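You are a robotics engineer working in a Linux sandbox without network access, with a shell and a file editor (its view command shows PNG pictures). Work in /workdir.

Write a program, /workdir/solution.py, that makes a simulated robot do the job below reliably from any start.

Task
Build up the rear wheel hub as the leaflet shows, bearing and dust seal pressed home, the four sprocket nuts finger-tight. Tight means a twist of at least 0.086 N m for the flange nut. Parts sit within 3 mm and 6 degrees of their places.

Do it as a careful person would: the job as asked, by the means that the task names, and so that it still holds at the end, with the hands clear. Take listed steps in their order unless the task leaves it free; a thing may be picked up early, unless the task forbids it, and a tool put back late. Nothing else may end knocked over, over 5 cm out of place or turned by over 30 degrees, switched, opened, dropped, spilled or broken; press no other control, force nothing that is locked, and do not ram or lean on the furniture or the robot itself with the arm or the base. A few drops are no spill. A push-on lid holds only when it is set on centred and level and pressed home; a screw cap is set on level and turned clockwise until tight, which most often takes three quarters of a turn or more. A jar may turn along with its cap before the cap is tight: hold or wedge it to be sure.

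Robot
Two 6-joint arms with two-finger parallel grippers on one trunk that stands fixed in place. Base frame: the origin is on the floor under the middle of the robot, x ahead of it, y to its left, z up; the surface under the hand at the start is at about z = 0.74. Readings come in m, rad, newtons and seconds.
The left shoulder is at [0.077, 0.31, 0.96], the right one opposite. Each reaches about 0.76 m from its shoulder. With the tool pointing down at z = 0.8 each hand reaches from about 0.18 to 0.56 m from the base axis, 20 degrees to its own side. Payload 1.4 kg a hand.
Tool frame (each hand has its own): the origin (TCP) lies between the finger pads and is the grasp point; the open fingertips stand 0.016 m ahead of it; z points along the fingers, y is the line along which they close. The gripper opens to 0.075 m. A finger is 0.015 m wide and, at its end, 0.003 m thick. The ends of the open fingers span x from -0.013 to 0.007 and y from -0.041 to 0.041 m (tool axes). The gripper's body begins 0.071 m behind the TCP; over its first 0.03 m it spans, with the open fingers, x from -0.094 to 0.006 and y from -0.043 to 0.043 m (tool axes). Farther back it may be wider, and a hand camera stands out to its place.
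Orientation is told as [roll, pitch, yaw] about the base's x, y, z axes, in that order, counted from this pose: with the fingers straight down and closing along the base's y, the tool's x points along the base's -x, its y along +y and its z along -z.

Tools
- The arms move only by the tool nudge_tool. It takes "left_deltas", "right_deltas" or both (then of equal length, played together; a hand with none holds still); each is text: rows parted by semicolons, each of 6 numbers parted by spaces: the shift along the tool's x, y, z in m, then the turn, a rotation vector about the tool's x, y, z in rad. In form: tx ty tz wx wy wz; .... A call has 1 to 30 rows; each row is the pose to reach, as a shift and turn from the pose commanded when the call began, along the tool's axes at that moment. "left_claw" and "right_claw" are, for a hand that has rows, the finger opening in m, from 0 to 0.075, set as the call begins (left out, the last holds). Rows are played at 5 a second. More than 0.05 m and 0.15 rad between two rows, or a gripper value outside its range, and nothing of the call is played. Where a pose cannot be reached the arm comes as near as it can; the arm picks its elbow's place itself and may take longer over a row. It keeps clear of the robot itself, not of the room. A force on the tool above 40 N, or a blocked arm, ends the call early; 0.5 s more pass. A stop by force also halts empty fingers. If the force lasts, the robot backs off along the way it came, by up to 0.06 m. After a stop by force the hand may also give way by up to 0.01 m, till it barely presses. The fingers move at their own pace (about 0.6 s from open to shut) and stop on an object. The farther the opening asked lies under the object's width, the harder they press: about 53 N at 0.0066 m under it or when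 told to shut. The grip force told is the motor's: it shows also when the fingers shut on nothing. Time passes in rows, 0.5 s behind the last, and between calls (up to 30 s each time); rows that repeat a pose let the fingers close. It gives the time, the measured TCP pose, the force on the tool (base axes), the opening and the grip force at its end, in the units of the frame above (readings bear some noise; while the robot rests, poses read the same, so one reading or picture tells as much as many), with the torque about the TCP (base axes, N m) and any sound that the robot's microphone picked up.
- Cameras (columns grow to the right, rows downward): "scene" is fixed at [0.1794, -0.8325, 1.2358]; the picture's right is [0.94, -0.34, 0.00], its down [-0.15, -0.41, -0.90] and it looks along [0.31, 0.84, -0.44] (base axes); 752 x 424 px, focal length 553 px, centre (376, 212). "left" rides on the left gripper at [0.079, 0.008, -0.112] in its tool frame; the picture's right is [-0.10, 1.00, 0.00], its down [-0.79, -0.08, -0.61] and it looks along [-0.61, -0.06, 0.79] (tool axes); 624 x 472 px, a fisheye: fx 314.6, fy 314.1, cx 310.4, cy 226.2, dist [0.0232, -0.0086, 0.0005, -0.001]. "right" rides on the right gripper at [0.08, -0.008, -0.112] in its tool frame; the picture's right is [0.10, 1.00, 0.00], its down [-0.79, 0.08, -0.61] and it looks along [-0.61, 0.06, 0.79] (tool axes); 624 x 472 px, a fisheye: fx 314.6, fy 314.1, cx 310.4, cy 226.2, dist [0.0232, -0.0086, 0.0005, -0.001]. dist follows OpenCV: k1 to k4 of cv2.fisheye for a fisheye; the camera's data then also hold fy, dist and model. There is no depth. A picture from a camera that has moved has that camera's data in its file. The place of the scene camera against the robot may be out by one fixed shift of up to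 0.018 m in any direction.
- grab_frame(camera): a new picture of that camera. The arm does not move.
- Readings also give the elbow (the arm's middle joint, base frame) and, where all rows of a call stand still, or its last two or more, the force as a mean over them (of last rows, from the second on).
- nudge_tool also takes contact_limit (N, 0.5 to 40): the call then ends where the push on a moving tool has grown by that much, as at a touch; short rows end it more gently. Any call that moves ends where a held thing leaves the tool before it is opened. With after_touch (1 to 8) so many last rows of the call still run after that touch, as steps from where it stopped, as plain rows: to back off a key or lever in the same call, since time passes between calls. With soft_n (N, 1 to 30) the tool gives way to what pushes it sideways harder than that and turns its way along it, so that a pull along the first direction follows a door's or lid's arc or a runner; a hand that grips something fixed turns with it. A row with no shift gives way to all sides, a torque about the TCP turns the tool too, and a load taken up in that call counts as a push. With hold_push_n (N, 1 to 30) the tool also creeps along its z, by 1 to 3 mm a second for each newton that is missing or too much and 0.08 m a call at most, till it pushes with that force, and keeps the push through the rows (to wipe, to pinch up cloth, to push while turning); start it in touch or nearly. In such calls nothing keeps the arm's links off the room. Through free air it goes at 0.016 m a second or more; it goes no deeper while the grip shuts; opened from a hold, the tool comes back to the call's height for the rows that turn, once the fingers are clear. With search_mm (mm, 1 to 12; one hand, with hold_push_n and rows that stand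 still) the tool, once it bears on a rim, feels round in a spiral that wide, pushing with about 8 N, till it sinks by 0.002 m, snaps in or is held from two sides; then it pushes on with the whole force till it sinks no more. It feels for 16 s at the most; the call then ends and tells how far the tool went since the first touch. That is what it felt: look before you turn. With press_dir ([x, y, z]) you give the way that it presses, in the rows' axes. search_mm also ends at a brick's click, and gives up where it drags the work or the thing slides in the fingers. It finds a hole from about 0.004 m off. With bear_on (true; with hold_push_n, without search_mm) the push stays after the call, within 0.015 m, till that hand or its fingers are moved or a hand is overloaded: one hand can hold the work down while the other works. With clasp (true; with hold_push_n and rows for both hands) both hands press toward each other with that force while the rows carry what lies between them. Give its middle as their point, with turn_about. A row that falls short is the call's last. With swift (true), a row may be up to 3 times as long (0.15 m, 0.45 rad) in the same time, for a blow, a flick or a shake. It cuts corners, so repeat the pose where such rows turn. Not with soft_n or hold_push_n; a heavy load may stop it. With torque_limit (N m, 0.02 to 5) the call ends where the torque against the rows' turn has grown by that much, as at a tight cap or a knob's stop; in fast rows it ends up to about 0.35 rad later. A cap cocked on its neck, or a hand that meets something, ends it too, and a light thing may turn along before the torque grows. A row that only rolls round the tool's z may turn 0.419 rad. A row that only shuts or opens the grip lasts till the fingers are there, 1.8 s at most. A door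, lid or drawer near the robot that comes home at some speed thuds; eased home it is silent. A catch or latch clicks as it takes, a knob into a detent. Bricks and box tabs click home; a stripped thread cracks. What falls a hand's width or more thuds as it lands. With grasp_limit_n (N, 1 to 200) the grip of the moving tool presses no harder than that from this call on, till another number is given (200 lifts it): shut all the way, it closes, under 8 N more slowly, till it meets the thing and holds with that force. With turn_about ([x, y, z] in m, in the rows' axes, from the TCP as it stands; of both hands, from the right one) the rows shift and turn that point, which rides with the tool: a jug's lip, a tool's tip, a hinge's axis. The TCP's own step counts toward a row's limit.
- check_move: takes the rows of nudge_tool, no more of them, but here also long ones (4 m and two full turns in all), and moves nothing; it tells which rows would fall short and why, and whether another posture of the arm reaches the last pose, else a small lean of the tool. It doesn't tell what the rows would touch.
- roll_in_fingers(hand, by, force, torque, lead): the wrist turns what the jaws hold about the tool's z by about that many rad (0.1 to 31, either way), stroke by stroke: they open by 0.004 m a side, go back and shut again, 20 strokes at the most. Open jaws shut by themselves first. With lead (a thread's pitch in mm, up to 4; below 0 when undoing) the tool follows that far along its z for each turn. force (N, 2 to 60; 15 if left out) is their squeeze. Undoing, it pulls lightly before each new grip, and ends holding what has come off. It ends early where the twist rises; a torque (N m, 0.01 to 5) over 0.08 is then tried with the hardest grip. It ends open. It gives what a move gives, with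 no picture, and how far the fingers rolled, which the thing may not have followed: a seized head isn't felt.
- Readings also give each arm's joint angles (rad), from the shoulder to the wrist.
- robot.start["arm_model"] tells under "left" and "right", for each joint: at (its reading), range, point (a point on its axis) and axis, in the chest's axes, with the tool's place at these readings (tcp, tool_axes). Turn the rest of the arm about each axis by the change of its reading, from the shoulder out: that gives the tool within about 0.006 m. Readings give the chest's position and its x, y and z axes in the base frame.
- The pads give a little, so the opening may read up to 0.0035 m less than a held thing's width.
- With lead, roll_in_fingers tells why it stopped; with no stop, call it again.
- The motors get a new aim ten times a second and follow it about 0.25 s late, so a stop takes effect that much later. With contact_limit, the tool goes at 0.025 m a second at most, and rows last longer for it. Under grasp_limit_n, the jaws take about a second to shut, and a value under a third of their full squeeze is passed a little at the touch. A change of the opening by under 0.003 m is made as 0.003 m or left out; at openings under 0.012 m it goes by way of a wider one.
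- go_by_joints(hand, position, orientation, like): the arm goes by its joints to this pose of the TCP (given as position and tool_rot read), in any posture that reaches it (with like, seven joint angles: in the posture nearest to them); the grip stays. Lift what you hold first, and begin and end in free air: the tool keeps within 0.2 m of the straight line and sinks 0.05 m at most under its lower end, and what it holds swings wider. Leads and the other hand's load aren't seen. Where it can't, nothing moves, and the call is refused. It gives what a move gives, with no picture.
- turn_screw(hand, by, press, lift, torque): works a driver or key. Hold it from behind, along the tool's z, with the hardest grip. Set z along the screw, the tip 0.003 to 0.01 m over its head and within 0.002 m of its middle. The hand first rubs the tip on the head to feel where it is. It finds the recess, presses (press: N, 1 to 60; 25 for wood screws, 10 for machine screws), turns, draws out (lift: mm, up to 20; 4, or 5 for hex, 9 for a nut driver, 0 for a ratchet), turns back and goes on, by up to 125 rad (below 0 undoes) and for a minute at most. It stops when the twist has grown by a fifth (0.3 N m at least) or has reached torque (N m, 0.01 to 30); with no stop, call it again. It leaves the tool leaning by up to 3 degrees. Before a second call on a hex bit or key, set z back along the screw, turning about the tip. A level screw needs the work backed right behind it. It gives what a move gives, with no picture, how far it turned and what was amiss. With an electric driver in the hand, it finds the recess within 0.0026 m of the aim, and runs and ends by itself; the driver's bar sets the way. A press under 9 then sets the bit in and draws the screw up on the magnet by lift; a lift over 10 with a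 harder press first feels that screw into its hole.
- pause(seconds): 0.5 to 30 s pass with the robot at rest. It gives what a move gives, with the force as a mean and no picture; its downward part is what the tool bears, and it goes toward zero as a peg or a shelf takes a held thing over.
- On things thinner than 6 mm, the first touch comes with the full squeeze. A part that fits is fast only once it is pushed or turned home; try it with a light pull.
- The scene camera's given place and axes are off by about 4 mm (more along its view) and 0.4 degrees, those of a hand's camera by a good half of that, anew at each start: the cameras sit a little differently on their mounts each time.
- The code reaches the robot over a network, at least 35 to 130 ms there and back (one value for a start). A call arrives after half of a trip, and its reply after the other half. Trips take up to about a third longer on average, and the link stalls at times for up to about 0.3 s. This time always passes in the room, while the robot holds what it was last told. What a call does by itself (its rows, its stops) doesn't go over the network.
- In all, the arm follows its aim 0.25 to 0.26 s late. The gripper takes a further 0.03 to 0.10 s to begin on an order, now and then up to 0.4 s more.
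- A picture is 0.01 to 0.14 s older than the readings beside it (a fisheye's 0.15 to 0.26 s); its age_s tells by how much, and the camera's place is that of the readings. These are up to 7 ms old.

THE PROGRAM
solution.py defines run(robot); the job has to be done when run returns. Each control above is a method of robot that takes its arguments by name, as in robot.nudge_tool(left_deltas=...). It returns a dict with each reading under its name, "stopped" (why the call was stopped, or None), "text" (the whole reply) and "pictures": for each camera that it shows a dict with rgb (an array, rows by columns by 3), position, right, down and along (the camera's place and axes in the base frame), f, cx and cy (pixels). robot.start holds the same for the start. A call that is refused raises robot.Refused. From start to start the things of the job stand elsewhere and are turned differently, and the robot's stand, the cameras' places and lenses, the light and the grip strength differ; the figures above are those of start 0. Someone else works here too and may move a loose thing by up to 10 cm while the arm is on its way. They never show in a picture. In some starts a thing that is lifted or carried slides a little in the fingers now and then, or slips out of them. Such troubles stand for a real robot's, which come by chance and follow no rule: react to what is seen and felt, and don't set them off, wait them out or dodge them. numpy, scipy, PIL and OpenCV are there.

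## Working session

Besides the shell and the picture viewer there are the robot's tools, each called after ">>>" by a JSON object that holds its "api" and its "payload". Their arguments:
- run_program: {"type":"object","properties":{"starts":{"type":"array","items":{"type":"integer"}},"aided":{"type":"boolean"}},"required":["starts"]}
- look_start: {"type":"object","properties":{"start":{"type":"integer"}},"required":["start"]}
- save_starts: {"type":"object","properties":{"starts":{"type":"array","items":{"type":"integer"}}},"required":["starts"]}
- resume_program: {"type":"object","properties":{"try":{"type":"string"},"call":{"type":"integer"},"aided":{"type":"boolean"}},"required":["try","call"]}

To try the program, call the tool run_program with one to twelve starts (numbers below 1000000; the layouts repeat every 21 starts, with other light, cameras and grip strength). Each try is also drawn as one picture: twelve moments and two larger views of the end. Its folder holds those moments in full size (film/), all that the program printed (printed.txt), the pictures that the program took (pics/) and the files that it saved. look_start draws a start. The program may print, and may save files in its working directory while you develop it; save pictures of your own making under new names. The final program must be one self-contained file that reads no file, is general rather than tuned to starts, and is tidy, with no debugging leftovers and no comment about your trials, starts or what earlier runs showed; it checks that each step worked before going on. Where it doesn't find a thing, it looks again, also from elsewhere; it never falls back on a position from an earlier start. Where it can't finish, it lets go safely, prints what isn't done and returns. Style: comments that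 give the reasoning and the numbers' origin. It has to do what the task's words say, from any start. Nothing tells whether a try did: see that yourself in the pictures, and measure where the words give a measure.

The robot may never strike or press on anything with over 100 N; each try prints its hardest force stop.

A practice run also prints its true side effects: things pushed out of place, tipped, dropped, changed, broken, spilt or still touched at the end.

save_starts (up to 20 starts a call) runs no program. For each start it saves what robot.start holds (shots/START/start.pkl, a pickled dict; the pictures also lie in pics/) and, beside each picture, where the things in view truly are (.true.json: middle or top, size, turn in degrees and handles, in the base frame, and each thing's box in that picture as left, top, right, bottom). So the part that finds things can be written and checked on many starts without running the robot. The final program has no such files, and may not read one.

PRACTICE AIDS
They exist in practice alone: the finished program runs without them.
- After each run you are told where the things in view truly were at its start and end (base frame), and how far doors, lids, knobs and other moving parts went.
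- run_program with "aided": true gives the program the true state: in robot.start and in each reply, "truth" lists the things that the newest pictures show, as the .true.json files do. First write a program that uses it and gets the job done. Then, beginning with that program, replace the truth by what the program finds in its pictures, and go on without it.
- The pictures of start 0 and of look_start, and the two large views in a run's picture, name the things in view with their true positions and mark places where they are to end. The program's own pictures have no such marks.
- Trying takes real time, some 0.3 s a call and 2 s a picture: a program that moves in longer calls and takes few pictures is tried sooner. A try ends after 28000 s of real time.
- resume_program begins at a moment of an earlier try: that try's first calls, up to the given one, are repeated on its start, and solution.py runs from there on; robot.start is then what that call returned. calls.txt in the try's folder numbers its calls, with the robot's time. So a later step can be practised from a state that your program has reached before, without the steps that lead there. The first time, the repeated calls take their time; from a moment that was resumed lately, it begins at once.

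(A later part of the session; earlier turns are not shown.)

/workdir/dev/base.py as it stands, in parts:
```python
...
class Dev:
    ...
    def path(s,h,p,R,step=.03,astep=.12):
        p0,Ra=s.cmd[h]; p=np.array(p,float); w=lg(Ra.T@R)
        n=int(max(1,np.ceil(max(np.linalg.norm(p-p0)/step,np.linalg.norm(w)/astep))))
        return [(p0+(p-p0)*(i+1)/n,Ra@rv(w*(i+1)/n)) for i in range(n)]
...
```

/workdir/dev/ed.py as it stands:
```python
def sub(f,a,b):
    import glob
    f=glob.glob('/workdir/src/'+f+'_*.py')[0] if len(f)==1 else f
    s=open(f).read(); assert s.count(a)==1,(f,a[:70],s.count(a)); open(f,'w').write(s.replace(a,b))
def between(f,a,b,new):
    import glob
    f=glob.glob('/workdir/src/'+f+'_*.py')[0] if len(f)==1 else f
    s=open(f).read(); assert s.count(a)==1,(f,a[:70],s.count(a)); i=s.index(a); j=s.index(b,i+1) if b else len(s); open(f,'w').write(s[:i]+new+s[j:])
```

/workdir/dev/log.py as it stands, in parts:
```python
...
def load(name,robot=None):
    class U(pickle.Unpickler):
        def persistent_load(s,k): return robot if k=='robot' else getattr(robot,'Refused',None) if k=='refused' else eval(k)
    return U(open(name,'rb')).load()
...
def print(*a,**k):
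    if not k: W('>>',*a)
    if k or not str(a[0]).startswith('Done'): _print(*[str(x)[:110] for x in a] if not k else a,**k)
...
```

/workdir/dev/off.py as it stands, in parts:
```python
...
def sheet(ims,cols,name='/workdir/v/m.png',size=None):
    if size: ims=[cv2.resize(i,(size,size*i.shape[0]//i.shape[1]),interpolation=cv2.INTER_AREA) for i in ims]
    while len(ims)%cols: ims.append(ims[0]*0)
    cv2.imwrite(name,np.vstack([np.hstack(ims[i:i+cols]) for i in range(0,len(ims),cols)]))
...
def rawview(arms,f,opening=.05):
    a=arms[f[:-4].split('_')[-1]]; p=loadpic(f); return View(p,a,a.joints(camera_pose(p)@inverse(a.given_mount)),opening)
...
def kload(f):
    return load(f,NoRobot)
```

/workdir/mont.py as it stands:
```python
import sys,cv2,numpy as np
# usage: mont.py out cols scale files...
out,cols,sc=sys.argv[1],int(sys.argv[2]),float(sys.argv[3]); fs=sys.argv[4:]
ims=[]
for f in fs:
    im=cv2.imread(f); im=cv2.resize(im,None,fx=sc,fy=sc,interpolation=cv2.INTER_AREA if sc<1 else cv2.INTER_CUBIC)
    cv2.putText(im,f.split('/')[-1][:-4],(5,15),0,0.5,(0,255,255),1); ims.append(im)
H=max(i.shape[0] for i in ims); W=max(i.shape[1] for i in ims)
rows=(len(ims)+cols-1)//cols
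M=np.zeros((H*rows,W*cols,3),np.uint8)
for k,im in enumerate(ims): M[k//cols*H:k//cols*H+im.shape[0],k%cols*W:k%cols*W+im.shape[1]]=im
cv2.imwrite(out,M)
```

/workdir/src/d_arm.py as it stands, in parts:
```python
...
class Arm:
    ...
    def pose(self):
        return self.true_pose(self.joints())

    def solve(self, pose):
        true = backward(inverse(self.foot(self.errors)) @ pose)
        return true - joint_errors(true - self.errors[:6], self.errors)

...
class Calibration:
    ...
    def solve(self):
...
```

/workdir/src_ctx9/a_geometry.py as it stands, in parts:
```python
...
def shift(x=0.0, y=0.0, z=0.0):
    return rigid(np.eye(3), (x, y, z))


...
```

```bash
cd /workdir; cat >> dev/off.py <<'E'
def ckjob(run,n):
    "the job at the last checkpoint before call n"
    best=None
    for l in open(f'/workdir/runs/{run}/log.txt'):
        if 'CHECKPOINT' in l and (best is None or int(l.split()[0][1:])<=n): best=int(l.split()[-1])
    return kload(f'/workdir/runs/{run}/ck{best:02d}.pkl')['job']
def pview(run,n,opening,job=None):
    "picture n of a run as a calibrated View"
    job=job or ckjob(run,n); f=glob.glob(f'/workdir/runs/{run}/pics/{n:03d}_*.png')[0]
    return rawview({h.side:h for h in job.hands},f,opening)
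E
python - <<'E'
exec(open('/workdir/dev/off.py').read())
J=ckjob('056_start126',365); v=pview('056_start126',365,.03,J); h=J.hands[0]
print(v.joints, v.tool)
for dz in (0,.02,.04,.06,.08): print(dz,h.solve(shift(z=-dz)@v.tool))
print([(p.kind.name,p.pose[:2,3].round(3)) for p in J.bench.parts if not p.fitted], J.base.pose[:2,3], J.hands[1].pose()[:3,3], J.bench.leaflet)
import pickle
S=pickle.load(open('/workdir/shots/0/start.pkl','rb')); print([(j['range']) for j in S['arm_model']['left']['joints']] if 'joints' in S['arm_model']['left'] else S['arm_model']['left'])
E
python mont.py v/m.png 2 1 runs/056_start126/pics/365_left.png runs/056_start126/pics/369_left.png
```

```text
[-0.464  1.107  0.963  0.791 -0.181 -0.697] [[-0.919 -0.211  0.333  0.539]
 [-0.199  0.978  0.069  0.066]
 [-0.34  -0.003 -0.941  0.772]
 [ 0.     0.     0.     1.   ]]
0 [-0.464  1.107  0.963  0.791 -0.181 -0.697]
0.02 [-0.464  1.141  0.978  0.741 -0.181 -0.698]
0.04 [-0.465  1.18   0.985  0.696 -0.181 -0.698]
0.06 [-0.465  1.222  0.983  0.656 -0.181 -0.699]
0.08 [-0.466  1.269  0.972  0.621 -0.182 -0.699]
[('carrier', array([ 0.384, -0.254])), ('sprocket', array([ 0.578, -0.281])), ('seal', array([0.537, 0.121])), ('collar', array([ 0.621, -0.078])), ('nut', array([ 0.402, -0.134])), ('nut', array([ 0.627, -0.034])), ('nut', array([ 0.666, -0.138])), ('nut', array([ 0.443, -0.376])), ('damper', array([0.433, 0.136]))] [ 0.37  -0.024] [ 0.253 -0.418  0.965] (np.float64(-0.2950000000000086), np.float64(0.13999999999998214), array([0.012, 0.699]))
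{'at': [-0.52814, 0.08221, 0.0, 1.64323, 1.409, 1.59279, -0.52639], 'range': [[-2.58309, 3.01942], [-1.53589, 2.05949], [0.0, 0.0], [0.03491, 3.05433], [-1.53589, 1.53589], [0.03491, 3.10669], [-2.05949, 2.05949]], 'point': [[0.06, 0.3, -0.0409], [0.0773, 0.3101, 0.0], [0.0773, 0.3101, 0.0], [0.096, 0.321, 0.2631], [0.3131, 0.4476, 0.2847], [0.3477, 0.4678, 0.211], [0.3134, 0.4487, 0.1754]], 'axis': [[0.0, 0.0, -1.0], [-0.5039, 0.8638, 0.0], [0.0, 0.0, 0.0], [-0.5039, 0.8638, 0.0], [-0.5039, 0.8638, 0.0], [0.8637, 0.5039, 0.0072], [0.0048, -0.0226, 0.9997]], 'slides': [False, False, False, False, False, False, False], 'tcp': [0.2687, 0.4516, 0.0446], 'tool_axes': [[-1.0, -0.0019, 0.0048], [-0.0018, 0.9997, 0.0226], [-0.0048, 0.0226, -0.9997]]}
```

View /workdir/v/m.png

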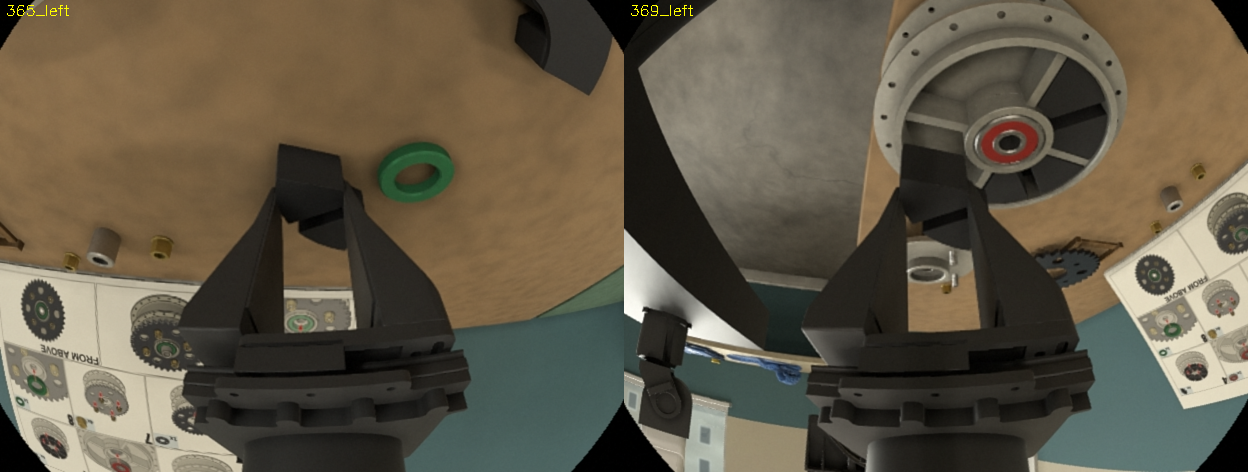

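```bash
cd /workdir; ls runs/056_start126/pics/*.png | wc -l; grep -c grab_frame runs/056_start126/calls.txt; ls runs/056_start126/pics/*.png | sort -V | sed 's/.*\///' | sed -n '1,8p;$p' | tr '\n' ' '; echo; grep grab_frame runs/056_start126/calls.txt | sed -n '1,5p;$p' | tr '\n' ' '
```

```text
308
305
000_left.png 000_right.png 000_scene.png 006_left.png 008_left.png 011_left.png 013_left.png 016_left.png 1124_right.png 
5 6.5 s grab_frame 7 9.4 s grab_frame 9 12.6 s grab_frame 11 15.2 s grab_frame 13 17.9 s grab_frame 1060 2181.6 s grab_frame 
```

```bash
cd /workdir; python - <<'E'
exec(open('/workdir/dev/ed.py').read())
sub('/workdir/dev/off.py',"""    job=job or ckjob(run,n); f=glob.glob(f'/workdir/runs/{run}/pics/{n:03d}_*.png')[0]
""","""    job=job or ckjob(run,n); f=picfile(run,n)
""")
open('/workdir/dev/off.py','a').write('''def picfile(run,n):
    calls=[int(l.split()[0]) for l in open(f'/workdir/runs/{run}/calls.txt') if 'grab_frame' in l]
    pics=sorted((f for f in glob.glob(f'/workdir/runs/{run}/pics/*.png') if not os.path.basename(f).startswith('000_')),key=lambda f:int(os.path.basename(f).split('_')[0]))
    return pics[calls.index(n)]
''')
E
python - <<'E'
exec(open('/workdir/dev/off.py').read())
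J=ckjob('056_start126',365); v=pview('056_start126',365,.03,J); h=J.hands[0]
print(v.joints, v.tool)
for dz in (0,.02,.04,.06,.08): print(dz,h.solve(shift(z=-dz)@v.tool))
sheet([cv2.imread(picfile('056_start126',n)) for n in (365,)],1)
E
```

```text
[-0.716  0.707  1.863  0.836 -1.019  1.206] [[ 0.243  0.848  0.471  0.417]
 [ 0.413 -0.53   0.741  0.205]
 [ 0.878  0.014 -0.479  0.877]
 [ 0.     0.     0.     1.   ]]
0 [-0.716  0.707  1.863  0.836 -1.019  1.206]
0.02 [-0.717  0.762  1.865  0.78  -1.019  1.205]
0.04 [-0.718  0.82   1.862  0.727 -1.018  1.203]
0.06 [-0.718  0.88   1.853  0.677 -1.018  1.202]
0.08 [-0.719  0.943  1.838  0.631 -1.018  1.2  ]
```

View /workdir/v/m.png

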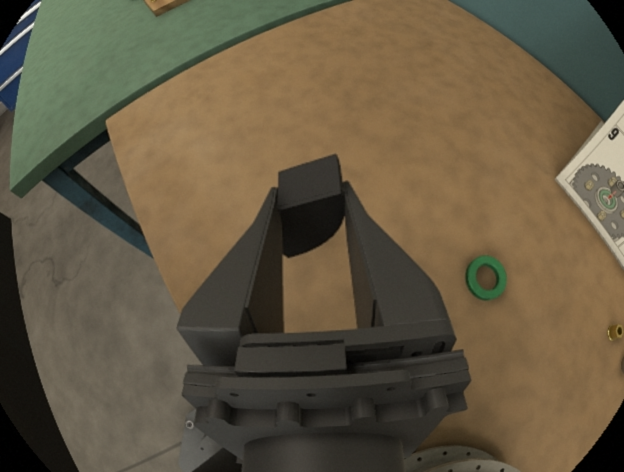

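```bash
cd /workdir; wc -l src/*; ls dev runs | tail -60
```

```text
    98 src/a_geometry.py
   171 src/b_shapes.py
   188 src/c_view.py
   203 src/d_arm.py
   344 src/e_bench.py
   326 src/f_hand.py
   709 src/g_job.py
  2039 total
041_start33
041_start34
041_start36
041_start37
041_start38
043_start13
043_start24
043_start3
043_start45
043_start55
043_start66
044_start24
044_start3
044_start45
044_start66
045_start42
045_start43
045_start44
045_start46
045_start48
045_start52
045_start56
045_start57
045_start58
045_start60
045_start61
045_start87
046_start52
047_start52
048_start52
049_start52
050_start52
051_start52
052_start52
053_start108
053_start63
053_start68
053_start70
053_start71
053_start72
053_start73
053_start74
053_start75
053_start76
053_start78
053_start80
054_start71
055_start71
056_start126
056_start127
056_start128
056_start129
056_start130
056_start132
056_start134
056_start139
056_start140
056_start142
056_start144
056_start145
```

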